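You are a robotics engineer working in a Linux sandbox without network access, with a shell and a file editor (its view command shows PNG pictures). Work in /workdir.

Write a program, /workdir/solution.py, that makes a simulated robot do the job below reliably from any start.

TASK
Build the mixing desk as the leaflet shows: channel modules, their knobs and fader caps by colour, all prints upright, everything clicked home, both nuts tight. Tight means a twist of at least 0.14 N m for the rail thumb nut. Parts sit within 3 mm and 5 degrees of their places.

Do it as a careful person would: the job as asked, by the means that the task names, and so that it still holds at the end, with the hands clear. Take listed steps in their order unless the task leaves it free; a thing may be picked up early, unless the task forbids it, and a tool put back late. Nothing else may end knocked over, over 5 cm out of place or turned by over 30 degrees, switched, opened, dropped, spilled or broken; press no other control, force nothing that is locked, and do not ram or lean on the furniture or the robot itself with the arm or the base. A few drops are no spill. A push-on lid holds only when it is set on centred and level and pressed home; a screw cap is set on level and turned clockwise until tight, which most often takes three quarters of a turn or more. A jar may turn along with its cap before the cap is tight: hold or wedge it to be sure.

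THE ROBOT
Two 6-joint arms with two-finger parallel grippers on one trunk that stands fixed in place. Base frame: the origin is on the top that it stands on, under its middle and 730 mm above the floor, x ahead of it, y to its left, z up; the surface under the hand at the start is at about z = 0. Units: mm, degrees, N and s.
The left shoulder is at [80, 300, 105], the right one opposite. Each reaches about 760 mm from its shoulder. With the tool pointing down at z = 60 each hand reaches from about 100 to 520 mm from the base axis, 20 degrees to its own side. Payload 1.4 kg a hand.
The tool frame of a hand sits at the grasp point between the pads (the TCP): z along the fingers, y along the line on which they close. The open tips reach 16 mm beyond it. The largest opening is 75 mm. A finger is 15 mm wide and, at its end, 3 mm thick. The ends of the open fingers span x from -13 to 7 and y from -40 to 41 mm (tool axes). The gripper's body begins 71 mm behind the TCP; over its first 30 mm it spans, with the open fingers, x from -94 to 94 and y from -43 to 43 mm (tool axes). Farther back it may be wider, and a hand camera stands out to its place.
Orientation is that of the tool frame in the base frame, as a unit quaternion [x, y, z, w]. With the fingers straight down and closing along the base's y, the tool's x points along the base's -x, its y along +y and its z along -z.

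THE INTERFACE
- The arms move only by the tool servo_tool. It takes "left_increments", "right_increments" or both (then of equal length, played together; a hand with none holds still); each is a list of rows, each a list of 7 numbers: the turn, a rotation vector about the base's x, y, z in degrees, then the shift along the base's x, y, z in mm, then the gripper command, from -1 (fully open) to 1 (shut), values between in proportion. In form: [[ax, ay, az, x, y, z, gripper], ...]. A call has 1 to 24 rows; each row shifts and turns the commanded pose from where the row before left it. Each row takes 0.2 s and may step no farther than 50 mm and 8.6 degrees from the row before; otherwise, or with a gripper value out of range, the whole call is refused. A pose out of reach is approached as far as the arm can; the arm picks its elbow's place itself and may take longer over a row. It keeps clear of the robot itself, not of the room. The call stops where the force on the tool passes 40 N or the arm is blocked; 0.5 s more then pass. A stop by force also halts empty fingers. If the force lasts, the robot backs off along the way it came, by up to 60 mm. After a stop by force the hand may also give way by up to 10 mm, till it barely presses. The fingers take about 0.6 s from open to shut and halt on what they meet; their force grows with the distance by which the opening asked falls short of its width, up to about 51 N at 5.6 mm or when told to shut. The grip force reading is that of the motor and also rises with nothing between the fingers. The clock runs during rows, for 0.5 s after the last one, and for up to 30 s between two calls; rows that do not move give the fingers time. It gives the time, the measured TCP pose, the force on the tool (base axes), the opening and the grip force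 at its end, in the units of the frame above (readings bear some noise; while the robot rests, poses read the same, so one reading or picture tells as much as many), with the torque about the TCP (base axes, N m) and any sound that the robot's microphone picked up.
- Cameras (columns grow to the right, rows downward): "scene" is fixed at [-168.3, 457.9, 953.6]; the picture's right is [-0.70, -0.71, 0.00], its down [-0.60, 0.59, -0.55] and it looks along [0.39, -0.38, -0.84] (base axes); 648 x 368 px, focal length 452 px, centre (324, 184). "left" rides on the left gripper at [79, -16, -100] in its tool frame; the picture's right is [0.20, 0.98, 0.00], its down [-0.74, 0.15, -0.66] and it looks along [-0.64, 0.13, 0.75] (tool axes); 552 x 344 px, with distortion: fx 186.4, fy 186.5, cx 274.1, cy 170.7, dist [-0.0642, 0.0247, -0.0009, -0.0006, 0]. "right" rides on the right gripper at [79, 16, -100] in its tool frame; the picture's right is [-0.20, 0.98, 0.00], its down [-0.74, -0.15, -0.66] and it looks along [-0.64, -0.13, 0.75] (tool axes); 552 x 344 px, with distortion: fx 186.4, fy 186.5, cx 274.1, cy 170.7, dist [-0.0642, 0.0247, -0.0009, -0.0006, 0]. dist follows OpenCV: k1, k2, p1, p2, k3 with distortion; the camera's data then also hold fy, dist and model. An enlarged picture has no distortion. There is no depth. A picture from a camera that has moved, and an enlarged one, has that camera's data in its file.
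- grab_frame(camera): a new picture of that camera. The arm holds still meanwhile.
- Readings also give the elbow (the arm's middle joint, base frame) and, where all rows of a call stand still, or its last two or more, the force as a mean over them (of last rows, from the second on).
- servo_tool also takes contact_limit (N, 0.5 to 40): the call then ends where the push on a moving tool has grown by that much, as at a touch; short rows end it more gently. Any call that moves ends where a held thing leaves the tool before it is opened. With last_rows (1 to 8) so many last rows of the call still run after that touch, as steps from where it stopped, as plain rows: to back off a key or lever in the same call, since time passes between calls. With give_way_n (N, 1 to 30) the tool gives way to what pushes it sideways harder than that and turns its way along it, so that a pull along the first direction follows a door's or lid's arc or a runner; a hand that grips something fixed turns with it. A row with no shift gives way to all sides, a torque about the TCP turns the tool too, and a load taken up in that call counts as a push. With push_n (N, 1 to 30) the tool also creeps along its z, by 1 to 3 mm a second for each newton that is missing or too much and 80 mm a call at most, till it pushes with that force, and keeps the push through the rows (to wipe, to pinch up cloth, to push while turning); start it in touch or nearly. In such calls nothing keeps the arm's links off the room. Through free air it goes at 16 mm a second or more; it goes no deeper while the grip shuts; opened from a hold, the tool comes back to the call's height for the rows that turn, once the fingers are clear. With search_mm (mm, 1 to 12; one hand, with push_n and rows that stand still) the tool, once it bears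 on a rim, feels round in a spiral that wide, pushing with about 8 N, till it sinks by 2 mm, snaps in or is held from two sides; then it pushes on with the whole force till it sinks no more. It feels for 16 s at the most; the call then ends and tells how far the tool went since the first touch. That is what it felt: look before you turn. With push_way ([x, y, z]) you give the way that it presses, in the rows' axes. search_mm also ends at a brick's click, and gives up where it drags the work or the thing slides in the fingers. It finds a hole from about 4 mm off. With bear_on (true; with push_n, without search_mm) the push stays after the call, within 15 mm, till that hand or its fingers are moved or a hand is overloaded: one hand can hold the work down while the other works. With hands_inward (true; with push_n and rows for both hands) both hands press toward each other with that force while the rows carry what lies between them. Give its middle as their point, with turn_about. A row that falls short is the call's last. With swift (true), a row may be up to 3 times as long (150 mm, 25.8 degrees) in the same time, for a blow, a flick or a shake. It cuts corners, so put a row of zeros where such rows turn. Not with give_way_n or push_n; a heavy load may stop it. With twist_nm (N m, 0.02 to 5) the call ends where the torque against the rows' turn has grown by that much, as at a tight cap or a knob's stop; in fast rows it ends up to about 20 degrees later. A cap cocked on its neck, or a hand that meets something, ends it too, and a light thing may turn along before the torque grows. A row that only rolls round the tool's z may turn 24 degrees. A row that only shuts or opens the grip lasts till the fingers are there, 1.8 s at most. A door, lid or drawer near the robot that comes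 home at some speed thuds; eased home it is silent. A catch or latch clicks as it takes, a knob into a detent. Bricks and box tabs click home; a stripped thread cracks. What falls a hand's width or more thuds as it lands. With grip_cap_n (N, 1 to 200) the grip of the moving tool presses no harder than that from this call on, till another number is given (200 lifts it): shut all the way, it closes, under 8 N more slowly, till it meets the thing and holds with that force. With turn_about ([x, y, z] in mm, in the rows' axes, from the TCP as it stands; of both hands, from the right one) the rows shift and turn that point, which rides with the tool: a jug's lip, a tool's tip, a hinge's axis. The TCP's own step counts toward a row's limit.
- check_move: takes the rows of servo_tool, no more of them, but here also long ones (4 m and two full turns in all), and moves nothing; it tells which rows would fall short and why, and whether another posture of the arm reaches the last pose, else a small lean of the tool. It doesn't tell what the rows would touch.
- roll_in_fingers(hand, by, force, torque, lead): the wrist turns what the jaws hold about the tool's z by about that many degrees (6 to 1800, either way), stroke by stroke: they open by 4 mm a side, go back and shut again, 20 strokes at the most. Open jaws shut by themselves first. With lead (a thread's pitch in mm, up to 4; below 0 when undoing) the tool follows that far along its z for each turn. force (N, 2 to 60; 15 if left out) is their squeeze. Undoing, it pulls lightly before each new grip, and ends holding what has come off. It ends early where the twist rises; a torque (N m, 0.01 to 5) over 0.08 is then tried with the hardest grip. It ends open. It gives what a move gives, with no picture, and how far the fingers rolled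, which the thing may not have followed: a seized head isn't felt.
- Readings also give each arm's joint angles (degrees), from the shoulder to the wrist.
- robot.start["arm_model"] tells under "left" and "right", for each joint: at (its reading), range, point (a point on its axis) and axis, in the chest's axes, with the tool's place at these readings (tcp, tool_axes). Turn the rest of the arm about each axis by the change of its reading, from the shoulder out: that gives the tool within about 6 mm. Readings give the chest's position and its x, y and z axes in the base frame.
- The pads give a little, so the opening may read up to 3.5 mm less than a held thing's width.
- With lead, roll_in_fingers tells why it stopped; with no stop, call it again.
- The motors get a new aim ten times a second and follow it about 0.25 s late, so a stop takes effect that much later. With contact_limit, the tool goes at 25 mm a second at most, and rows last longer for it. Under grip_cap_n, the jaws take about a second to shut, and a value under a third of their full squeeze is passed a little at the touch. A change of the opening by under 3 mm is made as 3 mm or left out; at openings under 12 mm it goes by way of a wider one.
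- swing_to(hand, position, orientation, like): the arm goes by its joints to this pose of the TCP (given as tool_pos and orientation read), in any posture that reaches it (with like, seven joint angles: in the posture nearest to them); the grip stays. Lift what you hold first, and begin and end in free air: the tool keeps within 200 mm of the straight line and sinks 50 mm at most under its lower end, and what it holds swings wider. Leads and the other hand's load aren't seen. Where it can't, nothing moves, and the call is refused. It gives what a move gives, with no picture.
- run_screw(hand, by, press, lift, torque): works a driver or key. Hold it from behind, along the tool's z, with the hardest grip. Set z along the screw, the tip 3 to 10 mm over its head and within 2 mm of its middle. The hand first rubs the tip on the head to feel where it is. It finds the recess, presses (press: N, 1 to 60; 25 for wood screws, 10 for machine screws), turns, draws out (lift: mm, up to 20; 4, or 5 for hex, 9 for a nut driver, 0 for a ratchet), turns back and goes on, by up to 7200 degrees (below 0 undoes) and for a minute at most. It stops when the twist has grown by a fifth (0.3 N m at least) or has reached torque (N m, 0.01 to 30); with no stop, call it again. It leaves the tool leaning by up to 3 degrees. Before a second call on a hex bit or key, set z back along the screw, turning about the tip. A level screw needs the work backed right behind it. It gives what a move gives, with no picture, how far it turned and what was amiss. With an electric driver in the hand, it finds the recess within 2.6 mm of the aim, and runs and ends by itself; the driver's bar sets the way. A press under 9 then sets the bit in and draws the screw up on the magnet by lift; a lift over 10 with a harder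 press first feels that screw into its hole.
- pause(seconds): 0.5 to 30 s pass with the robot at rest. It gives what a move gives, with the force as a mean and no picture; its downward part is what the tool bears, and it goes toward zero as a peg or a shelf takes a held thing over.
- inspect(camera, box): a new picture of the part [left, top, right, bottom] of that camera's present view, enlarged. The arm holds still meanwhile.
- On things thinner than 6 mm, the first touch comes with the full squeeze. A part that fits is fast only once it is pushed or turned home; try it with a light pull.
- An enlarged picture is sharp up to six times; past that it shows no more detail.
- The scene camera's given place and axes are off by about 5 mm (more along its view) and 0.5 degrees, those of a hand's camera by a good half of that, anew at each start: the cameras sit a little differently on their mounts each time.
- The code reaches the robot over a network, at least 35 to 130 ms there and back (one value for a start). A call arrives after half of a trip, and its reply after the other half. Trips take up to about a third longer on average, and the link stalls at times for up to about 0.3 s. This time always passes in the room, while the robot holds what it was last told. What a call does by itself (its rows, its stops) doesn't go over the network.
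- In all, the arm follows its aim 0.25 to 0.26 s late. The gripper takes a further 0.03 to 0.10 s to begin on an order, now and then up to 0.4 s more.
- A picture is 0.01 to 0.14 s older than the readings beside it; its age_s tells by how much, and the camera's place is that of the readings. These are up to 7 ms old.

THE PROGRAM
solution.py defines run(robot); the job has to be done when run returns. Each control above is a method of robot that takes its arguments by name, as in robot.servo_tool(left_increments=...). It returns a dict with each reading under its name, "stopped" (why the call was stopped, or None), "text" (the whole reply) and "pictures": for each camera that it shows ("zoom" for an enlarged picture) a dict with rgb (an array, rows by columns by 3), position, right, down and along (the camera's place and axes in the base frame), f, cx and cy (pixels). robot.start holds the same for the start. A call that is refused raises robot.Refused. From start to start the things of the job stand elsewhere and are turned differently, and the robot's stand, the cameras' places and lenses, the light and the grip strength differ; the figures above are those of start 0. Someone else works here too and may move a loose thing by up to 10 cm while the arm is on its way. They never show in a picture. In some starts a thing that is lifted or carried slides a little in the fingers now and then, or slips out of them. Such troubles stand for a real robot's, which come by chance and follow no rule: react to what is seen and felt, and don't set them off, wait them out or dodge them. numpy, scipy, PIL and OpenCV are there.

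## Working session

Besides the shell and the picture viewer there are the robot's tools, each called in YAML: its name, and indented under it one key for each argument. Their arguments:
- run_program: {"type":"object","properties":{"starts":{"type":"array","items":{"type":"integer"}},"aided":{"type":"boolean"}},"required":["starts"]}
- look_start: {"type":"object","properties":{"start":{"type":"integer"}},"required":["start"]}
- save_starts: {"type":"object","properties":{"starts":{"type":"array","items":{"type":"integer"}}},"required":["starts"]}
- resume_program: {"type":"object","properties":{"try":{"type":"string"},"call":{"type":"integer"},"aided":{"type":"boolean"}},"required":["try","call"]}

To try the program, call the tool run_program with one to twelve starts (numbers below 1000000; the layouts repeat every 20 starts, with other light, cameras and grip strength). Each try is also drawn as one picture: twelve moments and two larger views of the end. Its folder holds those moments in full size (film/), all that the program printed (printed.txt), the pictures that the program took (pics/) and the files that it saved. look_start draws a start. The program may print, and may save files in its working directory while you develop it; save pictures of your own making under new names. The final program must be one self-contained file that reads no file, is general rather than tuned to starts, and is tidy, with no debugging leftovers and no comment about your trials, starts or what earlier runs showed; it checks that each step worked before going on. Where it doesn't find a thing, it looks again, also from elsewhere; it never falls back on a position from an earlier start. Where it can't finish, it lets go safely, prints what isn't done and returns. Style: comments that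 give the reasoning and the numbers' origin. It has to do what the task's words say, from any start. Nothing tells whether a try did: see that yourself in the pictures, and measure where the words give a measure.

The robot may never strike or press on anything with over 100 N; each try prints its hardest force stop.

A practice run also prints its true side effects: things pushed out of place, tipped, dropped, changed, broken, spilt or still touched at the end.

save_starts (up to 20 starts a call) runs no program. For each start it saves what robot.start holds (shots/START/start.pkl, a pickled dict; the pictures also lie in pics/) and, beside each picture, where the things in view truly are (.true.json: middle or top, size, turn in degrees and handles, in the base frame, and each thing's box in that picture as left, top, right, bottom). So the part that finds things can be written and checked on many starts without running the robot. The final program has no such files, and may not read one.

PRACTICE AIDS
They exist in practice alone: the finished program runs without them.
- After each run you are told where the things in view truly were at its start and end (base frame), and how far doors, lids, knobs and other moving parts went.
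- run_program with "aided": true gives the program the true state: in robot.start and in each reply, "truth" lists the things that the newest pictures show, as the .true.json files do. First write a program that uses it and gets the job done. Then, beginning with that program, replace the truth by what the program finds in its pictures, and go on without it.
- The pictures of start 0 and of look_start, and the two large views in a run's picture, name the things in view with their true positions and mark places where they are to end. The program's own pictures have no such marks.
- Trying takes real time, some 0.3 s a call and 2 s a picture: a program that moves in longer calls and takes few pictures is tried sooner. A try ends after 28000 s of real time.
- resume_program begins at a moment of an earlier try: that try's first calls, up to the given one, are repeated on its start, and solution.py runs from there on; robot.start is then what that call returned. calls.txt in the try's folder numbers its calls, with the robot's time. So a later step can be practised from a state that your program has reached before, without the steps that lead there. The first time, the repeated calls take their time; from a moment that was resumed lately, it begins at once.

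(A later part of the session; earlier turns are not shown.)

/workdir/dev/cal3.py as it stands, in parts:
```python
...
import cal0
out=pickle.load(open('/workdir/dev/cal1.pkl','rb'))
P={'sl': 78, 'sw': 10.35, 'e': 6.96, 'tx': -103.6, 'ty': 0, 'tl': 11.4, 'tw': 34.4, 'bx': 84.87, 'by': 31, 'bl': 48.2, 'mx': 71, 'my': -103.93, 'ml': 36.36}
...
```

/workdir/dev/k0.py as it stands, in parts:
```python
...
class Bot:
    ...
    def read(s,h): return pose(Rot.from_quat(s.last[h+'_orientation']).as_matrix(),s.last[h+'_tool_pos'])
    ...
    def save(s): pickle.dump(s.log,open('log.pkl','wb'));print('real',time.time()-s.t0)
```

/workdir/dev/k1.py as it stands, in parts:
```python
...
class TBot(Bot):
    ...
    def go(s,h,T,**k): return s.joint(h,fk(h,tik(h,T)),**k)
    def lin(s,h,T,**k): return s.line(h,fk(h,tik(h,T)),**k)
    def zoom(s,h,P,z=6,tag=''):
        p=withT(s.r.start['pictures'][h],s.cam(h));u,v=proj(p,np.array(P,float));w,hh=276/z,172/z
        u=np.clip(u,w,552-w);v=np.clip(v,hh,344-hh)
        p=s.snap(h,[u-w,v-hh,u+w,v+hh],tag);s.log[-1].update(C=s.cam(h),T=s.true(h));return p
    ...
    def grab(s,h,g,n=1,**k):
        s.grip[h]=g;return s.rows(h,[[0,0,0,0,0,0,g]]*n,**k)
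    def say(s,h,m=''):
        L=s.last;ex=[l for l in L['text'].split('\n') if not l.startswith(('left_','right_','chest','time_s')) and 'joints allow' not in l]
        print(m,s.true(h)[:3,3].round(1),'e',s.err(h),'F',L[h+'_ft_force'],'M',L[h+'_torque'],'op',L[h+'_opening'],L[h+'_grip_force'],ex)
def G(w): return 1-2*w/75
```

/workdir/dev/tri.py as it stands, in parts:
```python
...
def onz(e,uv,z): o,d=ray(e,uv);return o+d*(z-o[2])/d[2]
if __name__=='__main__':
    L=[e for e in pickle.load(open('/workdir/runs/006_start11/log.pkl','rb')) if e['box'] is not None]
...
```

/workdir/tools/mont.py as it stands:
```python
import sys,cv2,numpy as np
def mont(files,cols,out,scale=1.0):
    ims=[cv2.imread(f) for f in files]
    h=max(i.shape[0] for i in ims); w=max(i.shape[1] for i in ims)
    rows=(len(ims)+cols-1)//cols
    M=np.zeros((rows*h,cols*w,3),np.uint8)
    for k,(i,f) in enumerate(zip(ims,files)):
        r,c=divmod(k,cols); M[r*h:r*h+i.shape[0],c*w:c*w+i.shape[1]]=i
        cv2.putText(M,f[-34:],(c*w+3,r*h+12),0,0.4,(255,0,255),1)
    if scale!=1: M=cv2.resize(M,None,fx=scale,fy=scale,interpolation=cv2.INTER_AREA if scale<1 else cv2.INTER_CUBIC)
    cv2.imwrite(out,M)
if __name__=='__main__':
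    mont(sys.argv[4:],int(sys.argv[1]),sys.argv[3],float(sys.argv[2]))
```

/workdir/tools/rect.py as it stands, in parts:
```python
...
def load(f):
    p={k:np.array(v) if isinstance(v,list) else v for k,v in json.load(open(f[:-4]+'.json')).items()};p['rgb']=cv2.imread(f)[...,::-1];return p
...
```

View /workdir/view/a.png

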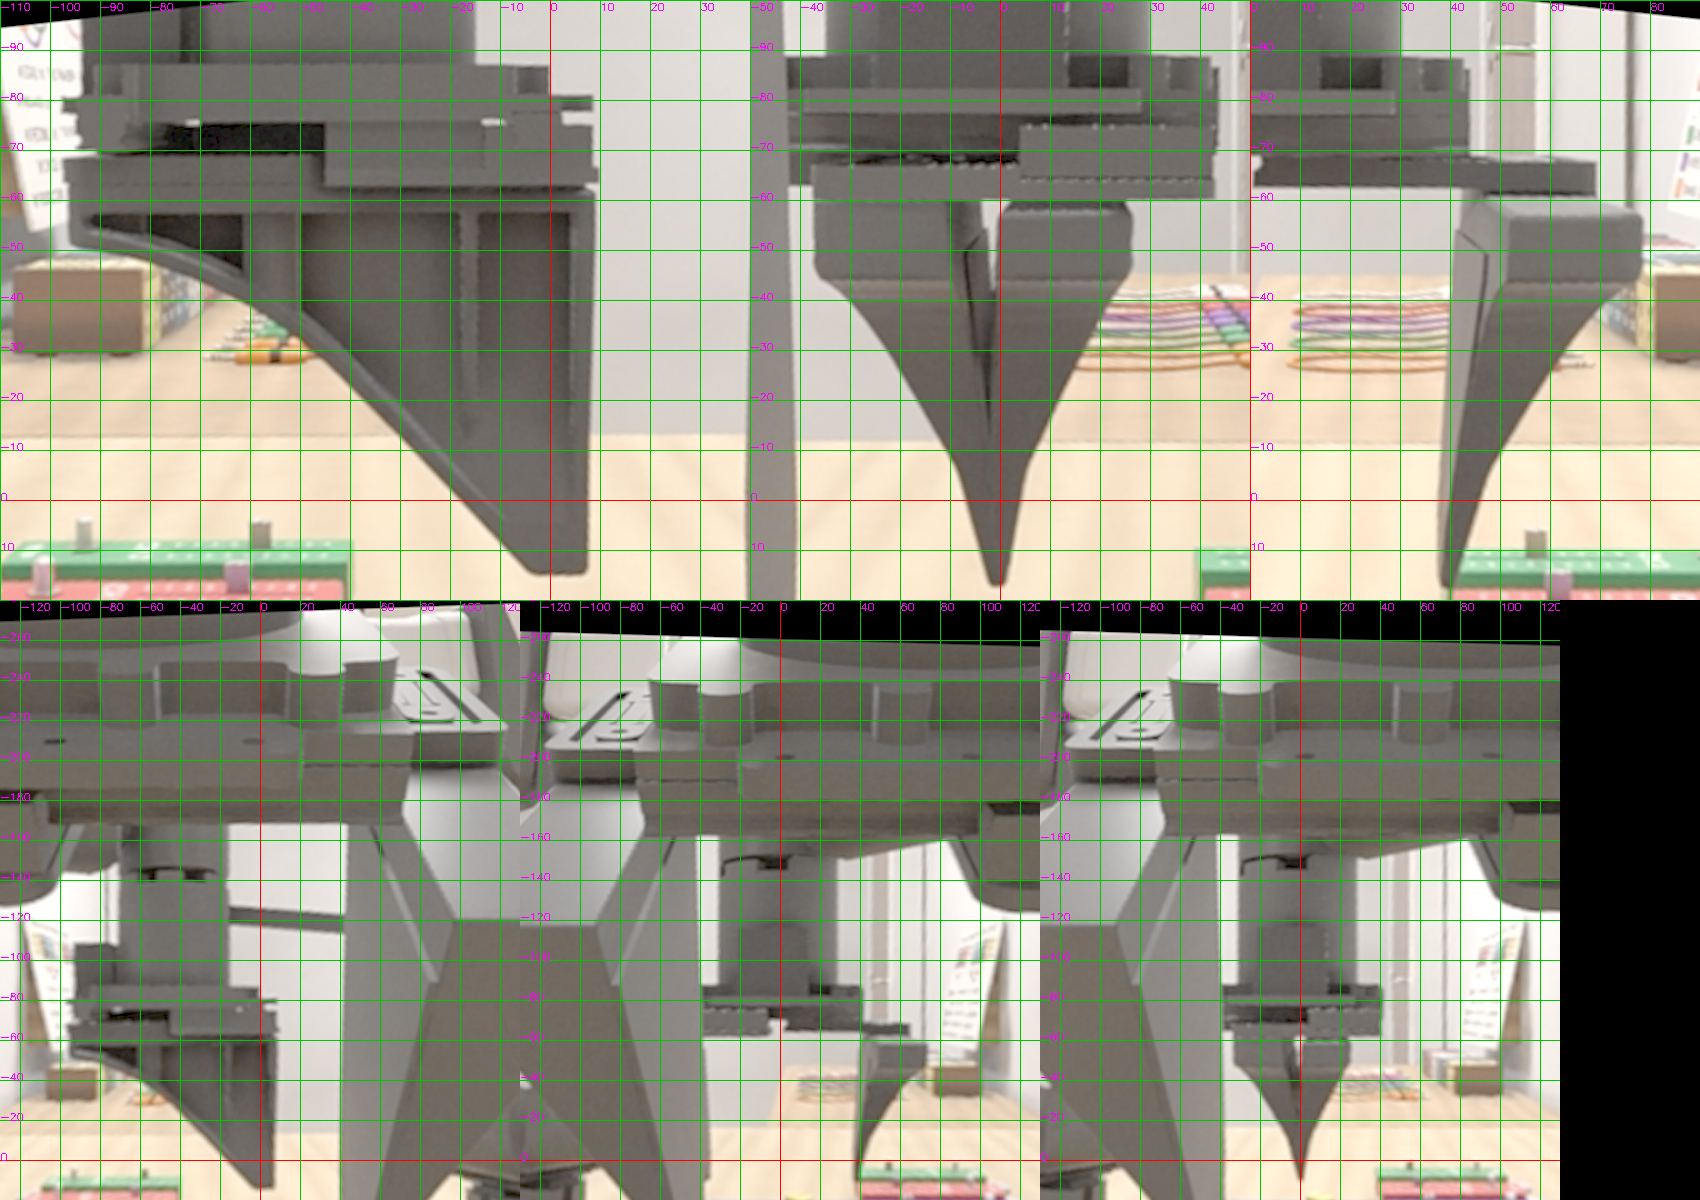

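```bash
cd /workdir
cat > solution.py <<'E'
import sys;sys.path.insert(0,'/workdir/dev')
from k1 import *
def run(robot):
    b=TBot(robot);h='left'
    b.go('right',tp([300,-250,140],0,15))
    b.go('right',tp([290,-130,130],90,35))
    b.grip[h]=G(48)
    b.go(h,tp([378,344.5,90]));b.zoom(h,[378,344.5,40],2)
    b.lin(h,tp([378,344.5,37]),mm=12);b.say(h,'down')
    b.grab(h,1);b.say(h,'shut');b.zoom(h,[360,344.5,40],2)
    b.lin(h,tp([378,344.5,110]));b.say(h,'up');b.zoom(h,[360,344.5,110],2)
    b.go(h,tp([290,80,125]));b.say(h)
    b.zoom('right',[290,80,115],4,'side')
    b.zoom('right',[290,80,115],6,'side')
    b.go(h,tp([290,80,135],0,0,-35));b.say(h)
    b.zoom('right',[290,80,125],4,'side')
    b.go(h,tp([290,80,125],70,0,0));b.say(h)
    b.zoom('right',[290,80,115],6,'side')
    b.go(h,tp([304,135,100]));b.say(h);b.zoom(h,[290,135,60],2)
    b.zoom('right',[304,135,60],4,'side')
    b.save()
E
```

```text
(no output)
```

run_program:
  starts: [11]

```text
start 11: the program ran to its end; ended at 19 s after 19 calls; force stops 0; side effects: desk red is still touched; picture: runs/008_start11/film.png
truly, at the start (base frame, mm): module clamp rail middle [101.0, 62.0, 10.0], turned 91.0 degrees; red channel module middle [379.0, 346.0, 34.0], turned -90.0 degrees; red channel knob middle [223.0, -213.0, 19.0], turned -90.0 degrees; red fader cap middle [214.0, 218.0, 18.0], turned 177.0 degrees; green channel module middle [379.0, 407.0, 34.0], turned -90.0 degrees; yellow channel module middle [379.0, 224.0, 34.0], turned -90.0 degrees; green channel knob middle [165.0, -156.0, 19.0], turned 11.0 degrees; green fader cap middle [199.0, 271.0, 18.0], turned 21.0 degrees; blue channel module middle [379.0, 285.0, 34.0], turned -90.0 degrees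; blue channel knob middle [207.0, -258.0, 19.0], turned 10.0 degrees; yellow channel knob middle [222.0, -352.0, 9.0], turned 5.0 degrees; rail thumb nut middle [377.0, -163.0, 18.0], turned -122.0 degrees; rail thumb nut middle [353.0, -235.0, 18.0], turned -90.0 degrees; level meter module middle [433.0, -183.0, 29.0], turned -90.0 degrees; plug-in battery pack middle [498.0, -264.0, 29.0], turned 96.0 degrees; stub aerial middle [353.0, -295.0, 59.0], turned -90.0 degrees
truly, at the end (base frame, mm): module clamp rail middle [101.0, 62.0, 10.0], turned 91.0 degrees; red channel module middle [305.0, 136.0, 97.0], turned -90.0 degrees; red channel knob middle [223.0, -213.0, 19.0], turned -90.0 degrees; red fader cap middle [214.0, 218.0, 18.0], turned 177.0 degrees; green channel module middle [379.0, 407.0, 34.0], turned -90.0 degrees; yellow channel module middle [379.0, 224.0, 34.0], turned -90.0 degrees; green channel knob middle [165.0, -156.0, 19.0], turned 11.0 degrees; green fader cap middle [199.0, 271.0, 18.0], turned 21.0 degrees; yellow fader cap middle [257.0, 384.0, 18.0], turned 39.0 degrees; blue channel module middle [379.0, 285.0, 34.0], turned -90.0 degrees; blue channel knob middle [207.0, -258.0, 19.0], turned 10.0 degrees; blue fader cap middle [197.0, 355.0, 18.0], turned -99.0 degrees; yellow channel knob middle [222.0, -352.0, 9.0], turned 5.0 degrees; rail thumb nut middle [377.0, -163.0, 18.0], turned -122.0 degrees; level meter module middle [433.0, -183.0, 29.0], turned -90.0 degrees; plug-in battery pack middle [498.0, -264.0, 29.0], turned 96.0 degrees
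down [377.6 344.8  38.2] e [-0.4  0.3  1.2 -0.2  0.   0.1] F [-0.1, 0.1, -0.5] M [0.01, 0.0, -0.01] op 48.0 0.1 []
shut [377.3 344.8  37.9] e [-0.7  0.3  0.9 -0.3 -0.   0.2] F [0.5, 0.2, 2.8] M [0.06, -0.08, 0.01] op 33.3 57.9 []
up [377.9 345.6 108.1] e [-0.   1.1 -1.9 -0.3  0.1  0.2] F [-0.8, 0.4, -1.9] M [0.01, -0.07, 0.01] op 33.3 57.9 []
 [289.5  80.4 124.5] e [-0.5  0.4 -0.5 -0.1  0.1 -0. ] F [-0.1, -0.8, -1.1] M [-0.03, -0.04, -0.02] op 33.3 58.1 []
 [290.6  81.9 133.5] e [ 0.6  1.9 -1.5  0.7  0.   0.2] F [1.6, -0.8, -0.5] M [0.03, 0.0, 0.02] op 33.3 57.7 []
 [290.2  81.  124.8] e [ 0.2  1.  -0.2  0.  -0.2 -0.2] F [0.6, -1.0, -0.3] M [-0.05, 0.02, 0.05] op 33.3 58.0 []
 [303.6 134.2 100.7] e [-0.4 -0.8  0.7  0.3  0.1  0.1] F [1.2, -1.2, -0.5] M [0.01, -0.01, 0.01] op 33.3 58.0 []
real 28.007278442382812
```

```bash
cd /workdir; python3 tools/mont.py 3 1.1 view/a.png $(ls -d runs/* | tail -1)/pics/*zoom*.png
```

```text
(no output)
```

View /workdir/view/a.png

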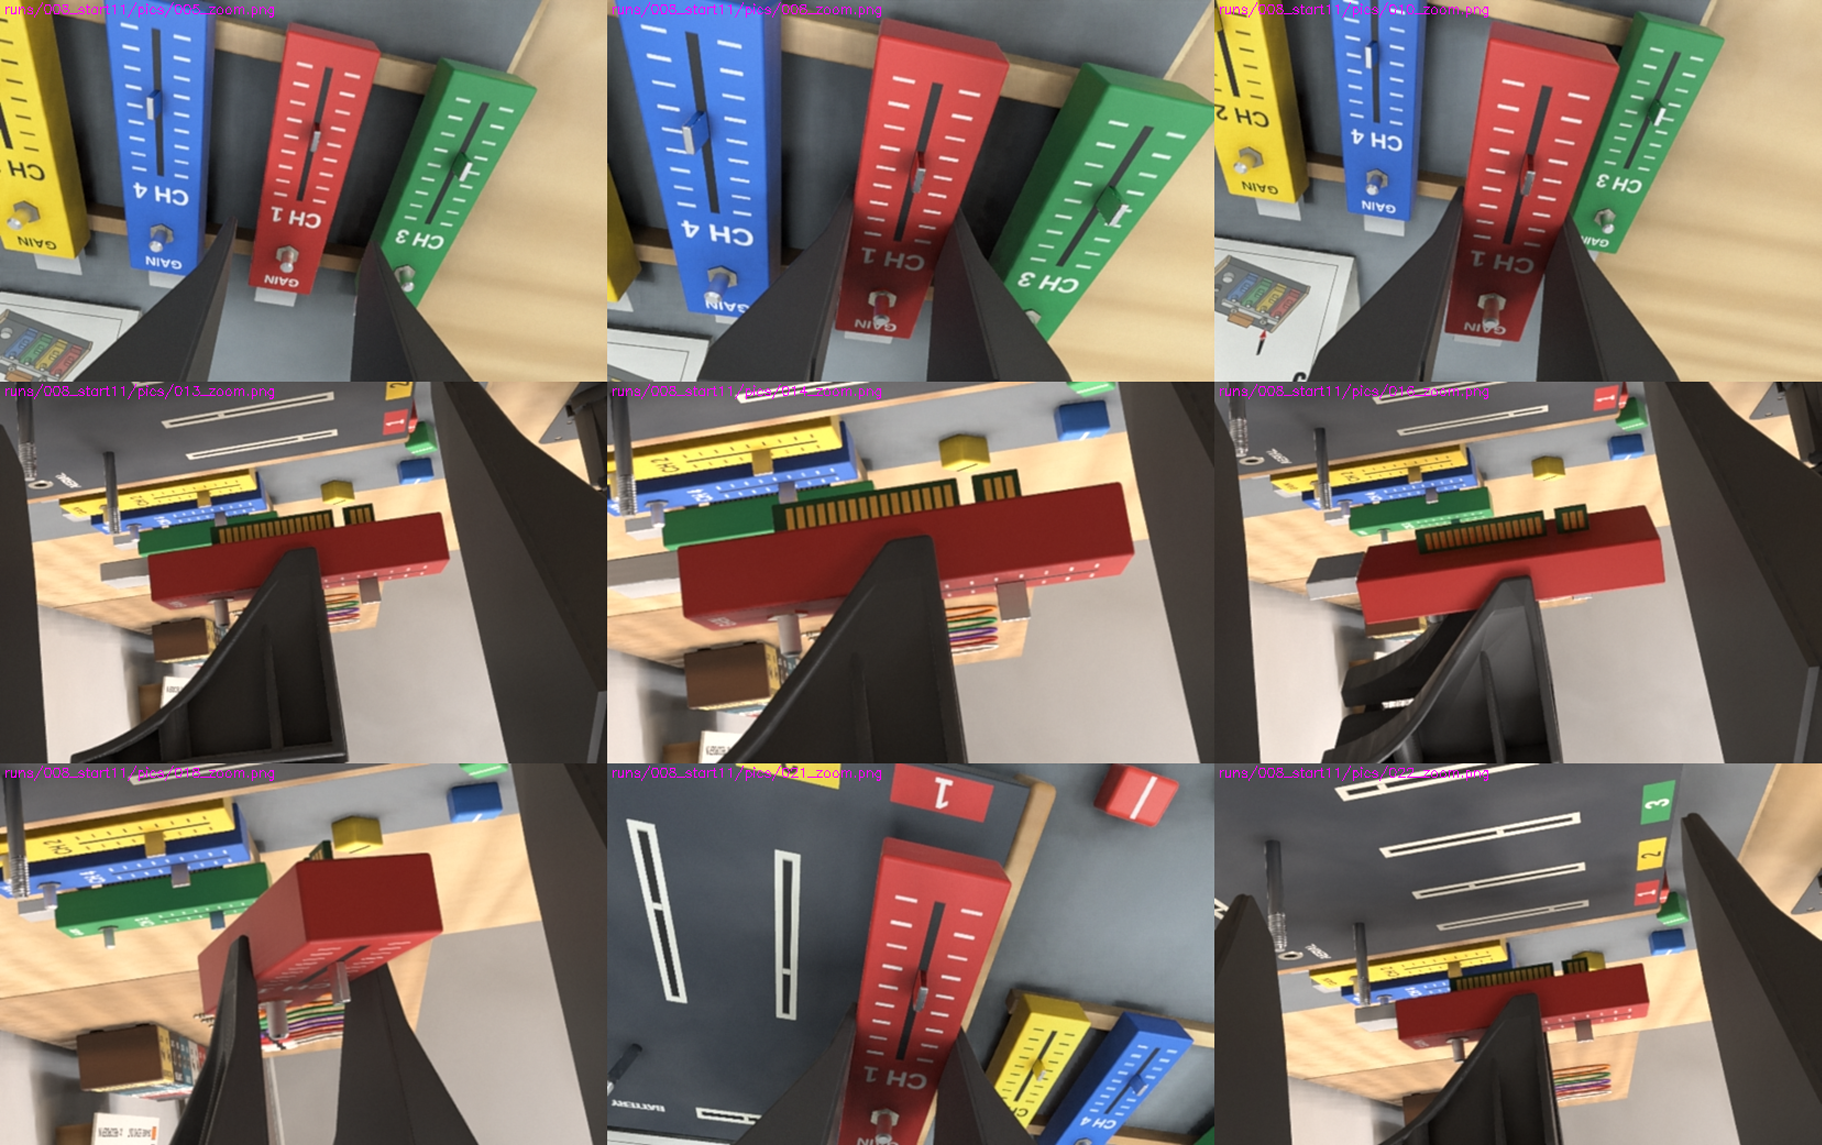

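```bash
cd /workdir/src; cat > 10_geometry.py <<'E'
import itertools
from collections import namedtuple

import cv2
import numpy as np
from scipy.ndimage import gaussian_filter1d, maximum_filter1d
from scipy.spatial.transform import Rotation


# --------------------------------------------------------------------------
# Poses: 4 x 4 matrices, in mm and degrees
# --------------------------------------------------------------------------

UP = np.array([0.0, 0.0, 1.0])


def rot_x(angle):
    c, s = np.cos(np.radians(angle)), np.sin(np.radians(angle))
    return np.array([[1, 0, 0], [0, c, -s], [0, s, c]])


def rot_y(angle):
    c, s = np.cos(np.radians(angle)), np.sin(np.radians(angle))
    return np.array([[c, 0, s], [0, 1, 0], [-s, 0, c]])


def rot_z(angle):
    c, s = np.cos(np.radians(angle)), np.sin(np.radians(angle))
    return np.array([[c, -s, 0], [s, c, 0], [0, 0, 1]])


def rot(vector):
    return cv2.Rodrigues(np.radians(np.asarray(vector, float)))[0]


def rotvec(R):
    return Rotation.from_matrix(R).as_rotvec(degrees=True)


def pose(R=None, at=(0, 0, 0)):
    T = np.eye(4)
    T[:3, 3] = at
    if R is not None:
        T[:3, :3] = R
    return T


def inv(T):
    return pose(T[:3, :3].T, -T[:3, :3].T @ T[:3, 3])


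def apply(T, points):
    return np.asarray(points, float) @ T[:3, :3].T + T[:3, 3]


def shifted(T, by):
    return pose(T[:3, :3], T[:3, 3] + by)


def nudged(T, step, pivot):
    """T turned by step[:3] about the pivot, then shifted by step[3:]."""
    R = rot(step[:3])
    return pose(R @ T[:3, :3], R @ (T[:3, 3] - pivot) + pivot + step[3:])


def step_between(A, B, pivot):
    """The step for which nudged(A, step, pivot) is B."""
    return np.r_[rotvec(B[:3, :3] @ A[:3, :3].T), apply(B @ inv(A), pivot) - pivot]


def norm(v):
    return np.linalg.norm(v, axis=-1)


def unit(v):
    return v / (norm(v)[..., None] + 1e-12)


def dot(a, b):
    return (a * b).sum(-1)


def angle_between(a, b):
    return np.degrees(np.arccos(np.clip(dot(unit(a), unit(b)), -1, 1)))


def swing(a, b):
    """The smallest rotation that takes direction a to direction b."""
    return rot(unit(np.cross(a, b)) * angle_between(a, b))


# --------------------------------------------------------------------------
# Shapes: a few convex solids and the marks printed on them
# --------------------------------------------------------------------------

NO_HUE = np.zeros(3)


class Solid:
    """A convex body between two anticlockwise rings of points.

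    hue: the paint's colour direction, if it has one. soft: the radius by which
    its edges are rounded beyond the rings. seen: how far its edges can be
    trusted to show in a picture (0: it only hides things and is in the way).
    """

    def __init__(self, lower, upper, hue=NO_HUE, soft=0.0, seen=1.0):
        self.lower, self.upper = np.array(lower, float), np.array(upper, float)
        self.hue, self.soft, self.seen = hue, soft, seen
        self.corners = np.vstack([self.lower, self.upper])
        sides = unit(np.cross(np.roll(self.lower, -1, 0) - self.lower, self.upper - self.lower))
        axis = unit(np.cross(self.lower[1] - self.lower[0], self.lower[2] - self.lower[1]))
        self.normals = np.vstack([sides, -axis, axis])
        anchors = np.vstack([self.lower, self.lower[0], self.upper[0]])
        self.offsets = dot(self.normals, anchors) + soft
        self.centre = self.corners.mean(0)
        self.radius = norm(self.corners - self.centre).max() + soft

    def edges(self):
        """Each edge's ends, the normals beside it and whether it is a sharp one."""
        n, N = len(self.lower), self.normals
        for i in range(n):
            j = (i + 1) % n
            yield self.lower[i], self.lower[j], N[i], N[n], True
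            yield self.upper[i], self.upper[j], N[i], N[n + 1], True
            yield self.lower[i], self.upper[i], N[i - 1], N[i], n <= 8

    def gap(self, points):
        """Distance of points from the solid, never too large; negative inside."""
        return (points @ self.normals.T - self.offsets).max(-1)

    def hides(self, points, eye, margin):
        """Which points the solid, grown by the margin, hides from the eye."""
        start = points @ self.normals.T - self.offsets - margin
        slope = (eye - points) @ self.normals.T
        with np.errstate(divide="ignore", invalid="ignore"):
            t = -start / slope
        enter = np.where(slope < 0, t, 0).max(1)
        leave = np.where(slope >= 0, t, 1).min(1)
        return enter < leave


def rectangle(x, y, z):
    return [(x[0], y[0], z), (x[1], y[0], z), (x[1], y[1], z), (x[0], y[1], z)]


def circle(radius, z, at=(0, 0), sides=24):
    a = (np.arange(sides) + 0.5) * 2 * np.pi / sides
    return np.c_[at[0] + radius * np.cos(a), at[1] + radius * np.sin(a), np.full(sides, z)]


def span(middle, length):
    return middle - length / 2, middle + length / 2


def box(x, y, z, soft=0.0, **looks):
    x, y, z = ((low + soft, high - soft) for low, high in (x, y, z))
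    return Solid(rectangle(x, y, z[0]), rectangle(x, y, z[1]), soft=soft, **looks)


def drum(radii, z, at=(0, 0), sides=24, **looks):
    return Solid(circle(radii[0], z[0], at, sides), circle(radii[1], z[1], at, sides), **looks)


# A flat mark: its anticlockwise outline, the hue inside it less the hue
# outside, and whether it is lighter (1) or darker (-1) than its ground.
Mark = namedtuple("Mark", "outline hue light", defaults=(NO_HUE, 0))


class Shape:
    """Solids and marks, with points spread along all their edges."""

    def __init__(self, solids, marks=(), pitch=2.0):
        self.solids = solids
        rows = []

        def spread_along(a, b, *features):
            count = max(1, round(norm(b - a) / pitch))
            for t in (np.arange(count) + 0.5) / count:
                rows.append((a + t * (b - a), unit(b - a), *features))

        for index, s in enumerate(solids):
            for a, b, n1, n2, sharp in s.edges():
                spread_along(a, b, n1, n2, unit(n1 + n2), sharp and s.soft < 1, s.hue, 0,
                             s.soft, s.seen, index)
        for mark in marks:
            ring = np.array(mark.outline, float)
            face = unit(np.cross(ring[1] - ring[0], ring[2] - ring[1]))
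            for a, b in zip(ring, np.roll(ring, -1, 0)):
                spread_along(a, b, face, face, unit(np.cross(b - a, face)), True, mark.hue,
                             mark.light, 0, 1, -1)
        (self.points, self.along, self.n1, self.n2, self.out, self.sharp, self.hue, self.light,
         self.soft, self.seen, self.owner) = (np.array(column) for column in zip(*rows))
        self.corners = np.vstack([s.corners for s in solids])
        soft = max(s.soft for s in solids)
        self.low, self.high = self.corners.min(0) - soft, self.corners.max(0) + soft
        self.centre = (self.low + self.high) / 2
        self.radius = norm(self.corners - self.centre).max() + soft
        # One point of the edges per 4 mm cell is enough to test for collisions.
        skin = np.vstack([self.corners, self.points[self.owner >= 0]])
        self.skin = skin[np.unique(np.floor(skin / 4), axis=0, return_index=True)[1]]

    def hides(self, points, eye, margin, owner=None):
        """Which points it hides from the eye; a solid does not hide its own edges."""
        hidden = np.zeros(len(points), bool)
        way = unit(points - eye)
        for index, s in enumerate(self.solids):
            near = norm(np.cross(s.centre - eye, way)) < s.radius + abs(margin)
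            near &= ~hidden if owner is None else ~hidden & (owner != index)
            if near.any():
                hidden[near] = s.hides(points[near], eye, margin)
        return hidden

    def gap(self, points):
        """The least distance of some points from the shape."""
        return min(s.gap(points).min() for s in self.solids)
E
cat > 30_vision.py <<'E'


# --------------------------------------------------------------------------
# Fitting shapes to pictures by their edges
# --------------------------------------------------------------------------

# Edge strength is the step in brightness per pixel over the brightness itself.
# Grain gives about 0.01, a clean edge 0.05 to 0.4.
CLEAR_EDGE = 0.05

Edges = namedtuple("Edges", "pixel across gain points hue light loose weight")
Fit = namedtuple("Fit", "T score count information")
CHANCE = np.random.default_rng(0).standard_normal((500, 6))


class View:
    """A picture, the camera's pose and the (shape, pose) pairs that may hide things in it."""

    def __init__(self, picture, T, blockers=()):
        self.T, self.blockers = T, list(blockers)
        self.focal = np.array([picture["f"], picture.get("fy", picture["f"])])
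        # The given centre counts from the picture's corner, arrays from a pixel's middle.
        self.centre = np.array([picture["cx"], picture["cy"]]) - 0.5
        self.dist = picture.get("dist", np.zeros(5))
        self.rgb = cv2.GaussianBlur(picture["rgb"].astype(np.float32), (0, 0), 0.6)
        self.size = np.array(self.rgb.shape[1::-1])

    @property
    def eye(self):
        return self.T[:3, 3]

    def project(self, points):
        """Pixels of points; those behind the camera land far outside the picture."""
        local = (points - self.eye) @ self.T[:3, :3]
        depth = np.maximum(local[..., 2], 1e-3)
        x, y = (np.clip(local[..., k] / depth, -3, 3) for k in (0, 1))
        k1, k2, p1, p2, k3 = self.dist
        r = x * x + y * y
        bulge = 1 + r * (k1 + r * (k2 + r * k3))
        bent = [x * bulge + 2 * p1 * x * y + p2 * (r + 2 * x * x),
                y * bulge + 2 * p2 * x * y + p1 * (r + 2 * y * y)]
        return np.stack(bent, -1) * self.focal + self.centre

    def rays(self, pixels):
        K = np.array([[self.focal[0], 0, self.centre[0]], [0, self.focal[1], self.centre[1]],
                      [0, 0, 1]])
        flat = cv2.undistortPoints(np.reshape(pixels, (-1, 1, 2)).astype(float), K, self.dist)
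        return unit(np.c_[flat[:, 0], np.ones(len(flat))] @ self.T[:3, :3].T)

    def inside(self, pixels, border=3):
        return ((pixels > border) & (pixels < self.size - 1 - border)).all(-1)

    def colours(self, pixels):
        """The colours at a two-dimensional array of pixels."""
        return cv2.remap(self.rgb, pixels.astype(np.float32), None, cv2.INTER_CUBIC,
                         borderMode=cv2.BORDER_REPLICATE)

    def hidden(self, points):
        hidden = np.zeros(len(points), bool)
        for shape, T in self.blockers:
            back = inv(T)
            hidden |= shape.hides(apply(back, points), apply(back, self.eye), -0.15)
        return hidden

    def edges(self, shape, T):
        """The points of a shape's outline, creases and marks that this picture shows."""
        eye = apply(inv(T), self.eye)
        way = unit(eye - shape.points)
        front1, front2 = dot(way, shape.n1), dot(way, shape.n2)
        rim = (front1 > 0) != (front2 > 0)
        flat = (np.minimum(front1, front2) > 0.12) & shape.sharp
        i = np.flatnonzero((rim | flat) & (shape.seen > 0))
        side = unit(np.cross(shape.along[i], way[i]))
        side *= np.sign(dot(side, shape.out[i]) + 1e-9)[:, None]
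        local = shape.points[i] + shape.soft[i, None] * np.where(rim[i, None], side, shape.out[i])
        keep = self.inside(self.project(apply(T, local)))
        keep[keep] = ~shape.hides(local[keep], eye, -0.15, shape.owner[i[keep]])
        keep[keep] = ~self.hidden(apply(T, local[keep]))
        i, points, side = i[keep], apply(T, local[keep]), side[keep] @ T[:3, :3].T
        pixel = self.project(points)
        rates = np.stack([self.project(points + 0.1 * e) - pixel for e in np.eye(3)], -1) * 10
        tangent = unit(dot(rates, (shape.along[i] @ T[:3, :3].T)[:, None]))
        across = tangent[:, ::-1] * [1, -1]
        gain = (rates * across[..., None]).sum(1)
        sign = np.sign(dot(gain, side))[:, None]
        crease, mark = ~rim[i] & (shape.owner[i] >= 0), shape.owner[i] < 0
        hue = shape.hue[i] * ~crease[:, None]
        # Any step counts where nothing is known about the two sides, and a little otherwise.
        known = (norm(hue) > 0) | (shape.light[i] != 0)
        loose = np.where(known, np.where(mark, 0, 0.25), 1)
        weight = shape.seen[i] * np.where(crease, 0.3, 1)
        return Edges(pixel, across * sign, gain * sign, points, hue, shape.light[i], loose, weight)

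    def responses(self, edges, offsets):
        """How much the picture looks like each edge at the offsets (px) across it."""
        step = offsets[1] - offsets[0]
        pixels = edges.pixel[:, None] + edges.across[:, None] * offsets[:, None]
        beside = edges.across[:, None, ::-1] * [1, -1]
        profile = sum(self.colours(pixels + k * beside) for k in (-1.2, 0, 1.2)) / 3
        change = gaussian_filter1d(profile, 0.7 / step, axis=1, order=1, mode="nearest") / step
        level = gaussian_filter1d(profile.mean(-1), 3 / step, axis=1, mode="nearest") + 20
        light = change.mean(-1)
        # Shade scales a colour; what is left of the change is one of hue.
        tint = change - profile * (light / (profile.mean(-1) + 1))[..., None]
        wanted = -1.5 * dot(tint, edges.hue[:, None]) - light * edges.light[:, None]
        anything = np.sqrt(light ** 2 + 2 * dot(tint, tint))
        return (np.maximum(wanted, 0) + edges.loose[:, None] * anything) / level


def clarity(response):
    return response ** 2 / (response ** 2 + (CLEAR_EDGE / 2) ** 2)


def nearest_edges(view, edges, reach):
    """Offset (px) and clarity of the best edge within reach of each expected one."""
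    offsets = np.arange(-reach - 2, reach + 2.01, 0.5)
    R = view.responses(edges, offsets)
    before, here, after = R[:, :-2], R[:, 1:-1], R[:, 2:]
    peak = (here >= before) & (here > after) & (abs(offsets[1:-1]) <= reach)
    merit = peak * np.sqrt(here) * np.exp(-0.5 * (offsets[1:-1] / reach) ** 2)
    rows, k = np.arange(len(R)), merit.argmax(1)
    a, b, c = before[rows, k], here[rows, k], after[rows, k]
    fine = np.clip(0.25 * (c - a) / (2 * b - a - c + 1e-9), -0.5, 0.5)
    return offsets[k + 1] + fine, clarity(b) * peak[rows, k]


def slopes(edges, pivot):
    """Pixels by which each edge moves across itself for a unit of each part of a step."""
    return np.c_[np.radians(np.cross(edges.points - pivot, edges.gain)), edges.gain]


def leeway(turn, shift):
    """Standard deviations of a step, as a matrix that scales six unit variables."""
    return np.diag(np.r_[np.broadcast_to(turn, 3), np.broadcast_to(shift, 3)].astype(float))


def gather(items, views, move):
    """Per view, the edges of several (shape, pose) pairs that have all made one move."""
    found = []
    for view in views:
        each = [view.edges(shape, move @ T) for shape, T in items]
        edges = Edges(*(np.concatenate(column) for column in zip(*each)))
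        if len(edges.pixel):
            found.append((view, edges))
    return found


def search(found, pivot, spread):
    """The step within the spread that lays most edges on the picture's.

    Edges are taken to move only across themselves, so one strip of pixels for
    each serves all guesses. The guesses close in on the best in five rounds.
    """
    found = [(v, Edges(*(c[::1 + len(e.pixel) // 300] for c in e))) for v, e in found]
    J = np.vstack([slopes(e, pivot) for _, e in found]) @ spread
    weight = np.concatenate([e.weight for _, e in found])
    sway = np.median(norm(J))
    reach = int(np.clip(3 * sway + 3, 5, 60))
    offsets = np.arange(-reach, reach + 1.0)
    R = clarity(np.vstack([v.responses(e, offsets) for v, e in found]))
    best, rows = np.zeros(6), np.arange(len(R))
    for width in (1.2, 0.7, 0.4, 0.2, 0.1):
        slack = max(0.35 * width * sway, 0.6)
        blurred = gaussian_filter1d(maximum_filter1d(R, 1 + 2 * int(slack / 2), axis=1), slack, 1)
        guesses = np.vstack([best, best + width * CHANCE])
        k = np.clip(np.rint(guesses @ J.T).astype(int) + reach, 0, 2 * reach)
        merit = blurred[rows, k] @ weight * np.exp(-0.008 * dot(guesses, guesses))
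        best = guesses[merit.argmax()]
    return best


def fit(items, views, spread, pivot=None, rough=True):
    """Move the (shape, pose) pairs as one until their edges lie on the pictures'.

    The spread (see leeway) says how far from the given pose the truth may be.
    Returns the first pair's new pose, the share of edges met, their number and
    the information matrix of a step about the pivot.
    """
    shape, T = items[0]
    pivot = apply(T, shape.centre) if pivot is None else pivot
    z, result = np.zeros(6), Fit(T, 0.0, 0, np.zeros((6, 6)))
    for reach in (None, None, 3, 2, 1.5) if rough else (3, 2, 1.5):
        step = spread @ z
        move = nudged(np.eye(4), step, pivot)
        found = gather(items, views, move)
        if sum(len(e.pixel) for _, e in found) < 12:
            return Fit(T, 0.0, 0, np.zeros((6, 6)))
        if reach is None:
            narrow = 0.4 if z.any() else 1.0
            z = z + narrow * search(found, pivot + step[3:], narrow * spread)
            continue
        G = np.vstack([slopes(e, pivot + step[3:]) for _, e in found])
        # The models are true to about 0.15 mm, which is more than a pixel when zoomed in.
        scale = np.maximum(1, 0.2 * np.concatenate([norm(e.gain) for _, e in found]))
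        met = [nearest_edges(v, e, reach * max(1, round(0.2 * np.median(norm(e.gain)))))
               for v, e in found]
        offset, clear = (np.concatenate(column) for column in zip(*met))
        weight = np.concatenate([e.weight for _, e in found])
        # Neighbouring points share their errors: a picture counts as some 60 at most.
        share = np.concatenate([np.full(len(e.pixel), 60 / (60 + len(e.pixel))) for _, e in found])
        J, dz, left = G @ spread, np.zeros(6), offset
        for width in (reach, reach / 2, reach / 3):
            w = share * weight * clear / (1 + (left / (width * scale)) ** 2) / (0.5 * scale) ** 2
            dz = np.linalg.solve((J.T * w) @ J + np.eye(6), J.T @ (w * offset) - z)
            left = offset - J @ dz
        z = z + dz
        score = (weight * clear * np.exp(-0.5 * (left / scale) ** 2)).sum() / weight.sum()
        result = Fit(nudged(T, spread @ z, pivot), score, len(G), (G.T * w) @ G)
    return result
E
cd ../dev; cat > core.py <<'E'
import glob
for f in sorted(glob.glob('/workdir/src/*.py')): exec(compile(open(f).read(),f,'exec'))
np.set_printoptions(suppress=True,linewidth=200,precision=2)
import pickle,time,sys
def draw(view,items,scale=1,im=None,col=(0,255,0),flip=False):
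    if im is None: im=cv2.resize(np.clip(view.rgb[...,::-1],0,255).astype(np.uint8),None,fx=scale,fy=scale,interpolation=cv2.INTER_CUBIC)
    for shape,T in items:
        e=view.edges(shape,T)
        for p,w in zip(e.pixel,e.weight):
            u=(p+.5)*scale-.5;cv2.circle(im,(int(u[0]*16),int(u[1]*16)),12,col if w>.5 else (255,0,255),-1,cv2.LINE_AA,4)
    return im
def crop(im,view,shape,T,scale,pad=15,size=None):
    uv=view.project(apply(T,shape.corners))*scale;a=np.maximum(uv.min(0)-pad,0).astype(int);b=np.minimum(uv.max(0)+pad,im.shape[1::-1]).astype(int)
    return im[a[1]:b[1],a[0]:b[0]]
def sheet(ims,cols,out='/workdir/view/a.png'):
    ims=[i for i in ims if i.size];h=max(i.shape[0] for i in ims);w=max(i.shape[1] for i in ims);M=np.zeros(((len(ims)+cols-1)//cols*h,cols*w,3),np.uint8)
    for k,i in enumerate(ims): r,c=divmod(k,cols);M[r*h:r*h+i.shape[0],c*w:c*w+i.shape[1]]=i
    cv2.imwrite(out,M)
def pfit(build,P,keys,sets,spread,iters=4,reach=(4,3,2,2),quiet=False):
    """sets: list of [views, T]; fits params and poses"""
    P=dict(P)
    for it in range(iters):
        S=build(P);dS=[build({**P,k:P[k]+1e-3}) for k in keys];H=np.eye(len(keys))*.05;g=np.zeros(len(keys));sc=[]
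        for st in sets:
            f=fit([(S,st[1])],st[0],spread,rough=it==0);st[1]=f.T;sc.append(f.score);A=[];B=[];r=[];W=[]
            for v in st[0]:
                e=v.edges(S,f.T)
                if len(e.pixel)<3: continue
                o,c=nearest_edges(v,e,reach[min(it,len(reach)-1)]);loc=apply(inv(f.T),e.points)
                from scipy.spatial import cKDTree
                idx=cKDTree(S.points+S.soft[:,None]*S.out).query(loc)[1]
                B.append(np.stack([dot(((d.points+d.soft[:,None]*d.out-S.points-S.soft[:,None]*S.out)[idx]*1e3)@f.T[:3,:3].T,e.gain) if len(d.points)==len(S.points) else 0*o for d in dS],1))
                A.append(slopes(e,apply(f.T,S.centre))@spread);r.append(o);W.append(e.weight*c/(1+(o/1.5)**2))
            if not A: continue
            A=np.vstack(A);B=np.vstack(B);r=np.concatenate(r);W=np.concatenate(W)
            K=np.linalg.solve((A.T*W)@A+np.eye(6)*2,(A.T*W)@np.c_[B,r]);M=np.c_[B,r];N=(M.T*W)@M-((A.T*W)@M).T@K
            H+=N[:-1,:-1];g+=N[:-1,-1]
        d=np.linalg.solve(H,g)
        for k,x in zip(keys,d):P[k]+=float(np.clip(x,-1,1))
    sd=np.sqrt(np.diag(np.linalg.inv(H)))
    print(' '.join(f'{k}={P[k]:.2f}({s:.2f})' for k,s in zip(keys,sd)));print('scores',np.array(sc))
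    return P
E
cat > m1.py <<'E'
from core import *
def hue(c): c=np.array(c,float);return unit(c-c.mean())
RED,YEL,GRN,BLU=hue([200,45,45]),hue([235,200,40]),hue([50,160,80]),hue([45,95,200]);WOOD=hue([215,170,115])
def socket(P,x,y,lx,ly):
    return [Mark(rectangle(span(x,lx),span(y,ly),P['mz']),light=1),Mark(rectangle(span(x,lx-P['e']),span(y,ly-P['e']),P['mz']),light=-1)]
def desk(P):
    S=[box((P['x0'],P['x1']),(-142,142),(-P['h'],0),seen=.5)]+[box((P['cx0'],P['cx1']),y,(-P['h'],P['cz']),soft=1.5,hue=WOOD) for y in ((P['l0'],P['l1']),(P['r0'],P['r1']))]
    M=[]
    for i,c in enumerate((RED,YEL,GRN,BLU)):
        M+=socket(P,-36,113-52*i,P['sl'],P['sw'])+[Mark(rectangle(span(P['tx'],P['tl']),span(113-52*i,P['tw']),P['mz']),c)]
    M+=socket(P,P['bx'],P['by'],P['sw'],P['bl'])+socket(P,P['mx'],P['my'],P['ml'],P['sw'])
    M+=[Mark(circle(P['ar'],P['az'],(P['ax'],P['ay'])),light=1),Mark(circle(P['ai'],P['az'],(P['ax'],P['ay'])),light=-1)]
    S+=[drum((P['sr'],P['sr']),(0,P['sh']),(P['sx'],y)) for y in (P['sy0'],P['sy1'])]
    S+=[drum((P['kr'],P['kr']),(2,P['kh']),(x,P['ky'])) for x in (P['kx0'],P['kx1'])]
    return Shape(S,M,3)
P=dict(mz=0,x0=-111,x1=109,h=33,cx0=-113,cx1=111,cz=3,l0=141,l1=151,r0=-151,r1=-141,sl=78,sw=10.3,e=6,tx=-103.6,tl=11.4,tw=34.4,bx=84.9,by=31,bl=48.2,mx=71,my=-104,ml=36.3,ar=7.5,az=0,ax=85,ay=118,ai=4,sr=3,sh=40,sx=36,sy0=87,sy1=-17,kr=3,kh=13,ky=-106,kx0=-61,kx1=4)
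if __name__=='__main__':
    D=pose(None,[340,22,40]);sets=[]
    for run in ('006','007','008'):
        for e in pickle.load(open(f'/workdir/runs/{run}_start11/log.pkl','rb')):
            v=View(e['pic'],inv(D)@e['C']);t=time.time();f=fit([(desk(P),np.eye(4))],[v],leeway(.3,1.5))
            if f.count>40 and f.score>.35: sets.append([[v],f.T]);print(run,e['tag'],f.count,round(f.score,2),round(time.time()-t,2),end='; ')
    for r in pickle.load(open('cal1.pkl','rb'))['005_start31'][::2]:
        if r['inl']>300: sets.append([[View(r['p'],r['T'])],np.eye(4)])
    P=pfit(desk,P,[k for k in P if k!='mz'],sets,leeway(.3,1),iters=6)
    sheet([draw(s[0][0],[(desk(P),s[1])]) for s in sets[:12]],3)
E
time python3 m1.py
```

```text
006 mshaft 58 0.51 0.05; 006 pshaft 53 0.66 0.05; 006  1378 0.61 0.08; 006 mod 58 0.95 0.06; 006 mod 193 0.62 0.07; 006 asock 100 0.52 0.06; 006 rail 103 0.69 0.06; 007 hand 1128 0.67 0.08; 007 hand 302 0.68 0.06; 007 hand 1127 0.67 0.09; 007 hand 302 0.68 0.06; 007 fing 831 0.57 0.09; 007 fing 830 0.62 0.08; 007 fing 830 0.61 0.07; 007 fing 831 0.6 0.07; 007 fing 831 0.65 0.08; 007 hand 1131 0.68 0.08; 007 hand 298 0.68 0.06; 007 hand 1131 0.68 0.08; 007 hand 298 0.68 0.06; 007 hand 1131 0.67 0.08; 008 side 546 0.76 0.06; 008 side 161 0.68 0.05; 008 side 457 0.74 0.05; 008 side 161 0.69 0.05; 008  698 0.52 0.06; 008 side 848 0.73 0.08; x0=-110.59(0.04) x1=107.84(0.09) h=34.63(0.10) cx0=-112.49(0.05) cx1=108.52(0.16) cz=1.29(0.05) l0=142.73(0.05) l1=152.04(0.04) r0=-150.91(0.06) r1=-140.20(0.06) sl=77.65(0.06) sw=10.17(0.02) e=6.86(0.03) tx=-103.35(0.03) tl=12.45(0.03) tw=35.43(0.07) bx=84.56(0.07) by=30.97(0.10) bl=47.92(0.19) mx=70.71(0.12) my=-103.88(0.06) ml=36.15(0.22) ar=6.87(4.47) az=-0.17(4.47) ax=84.81(4.47) ay=118.61(4.47) ai=3.27(4.47)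 sr=2.58(0.02) sh=40.34(0.04) sx=36.78(0.04) sy0=87.18(0.04) sy1=-16.61(0.04) kr=3.13(0.02) kh=10.98(0.08) ky=-106.32(0.05) kx0=-61.51(0.08) kx1=3.43(0.08)
scores [0.54 0.76 0.67 0.95 0.82 0.85 0.78 0.73 0.74 0.74 0.74 0.68 0.7  0.72 0.7  0.76 0.75 0.74 0.74 0.74 0.74 0.75 0.62 0.71 0.63 0.6  0.77 0.77 0.81 0.83 0.81 0.89 0.72 0.88 0.84 0.82 0.75 0.83 0.81
 0.83 0.84 0.83 0.89 0.83 0.83 0.84 0.86 0.87 0.89 0.75 0.75 0.87 0.72 0.87 0.85 0.9  0.77 0.82 0.8  0.85]
real	0m25.534s
user	0m40.385s
sys	0m0.253s
```

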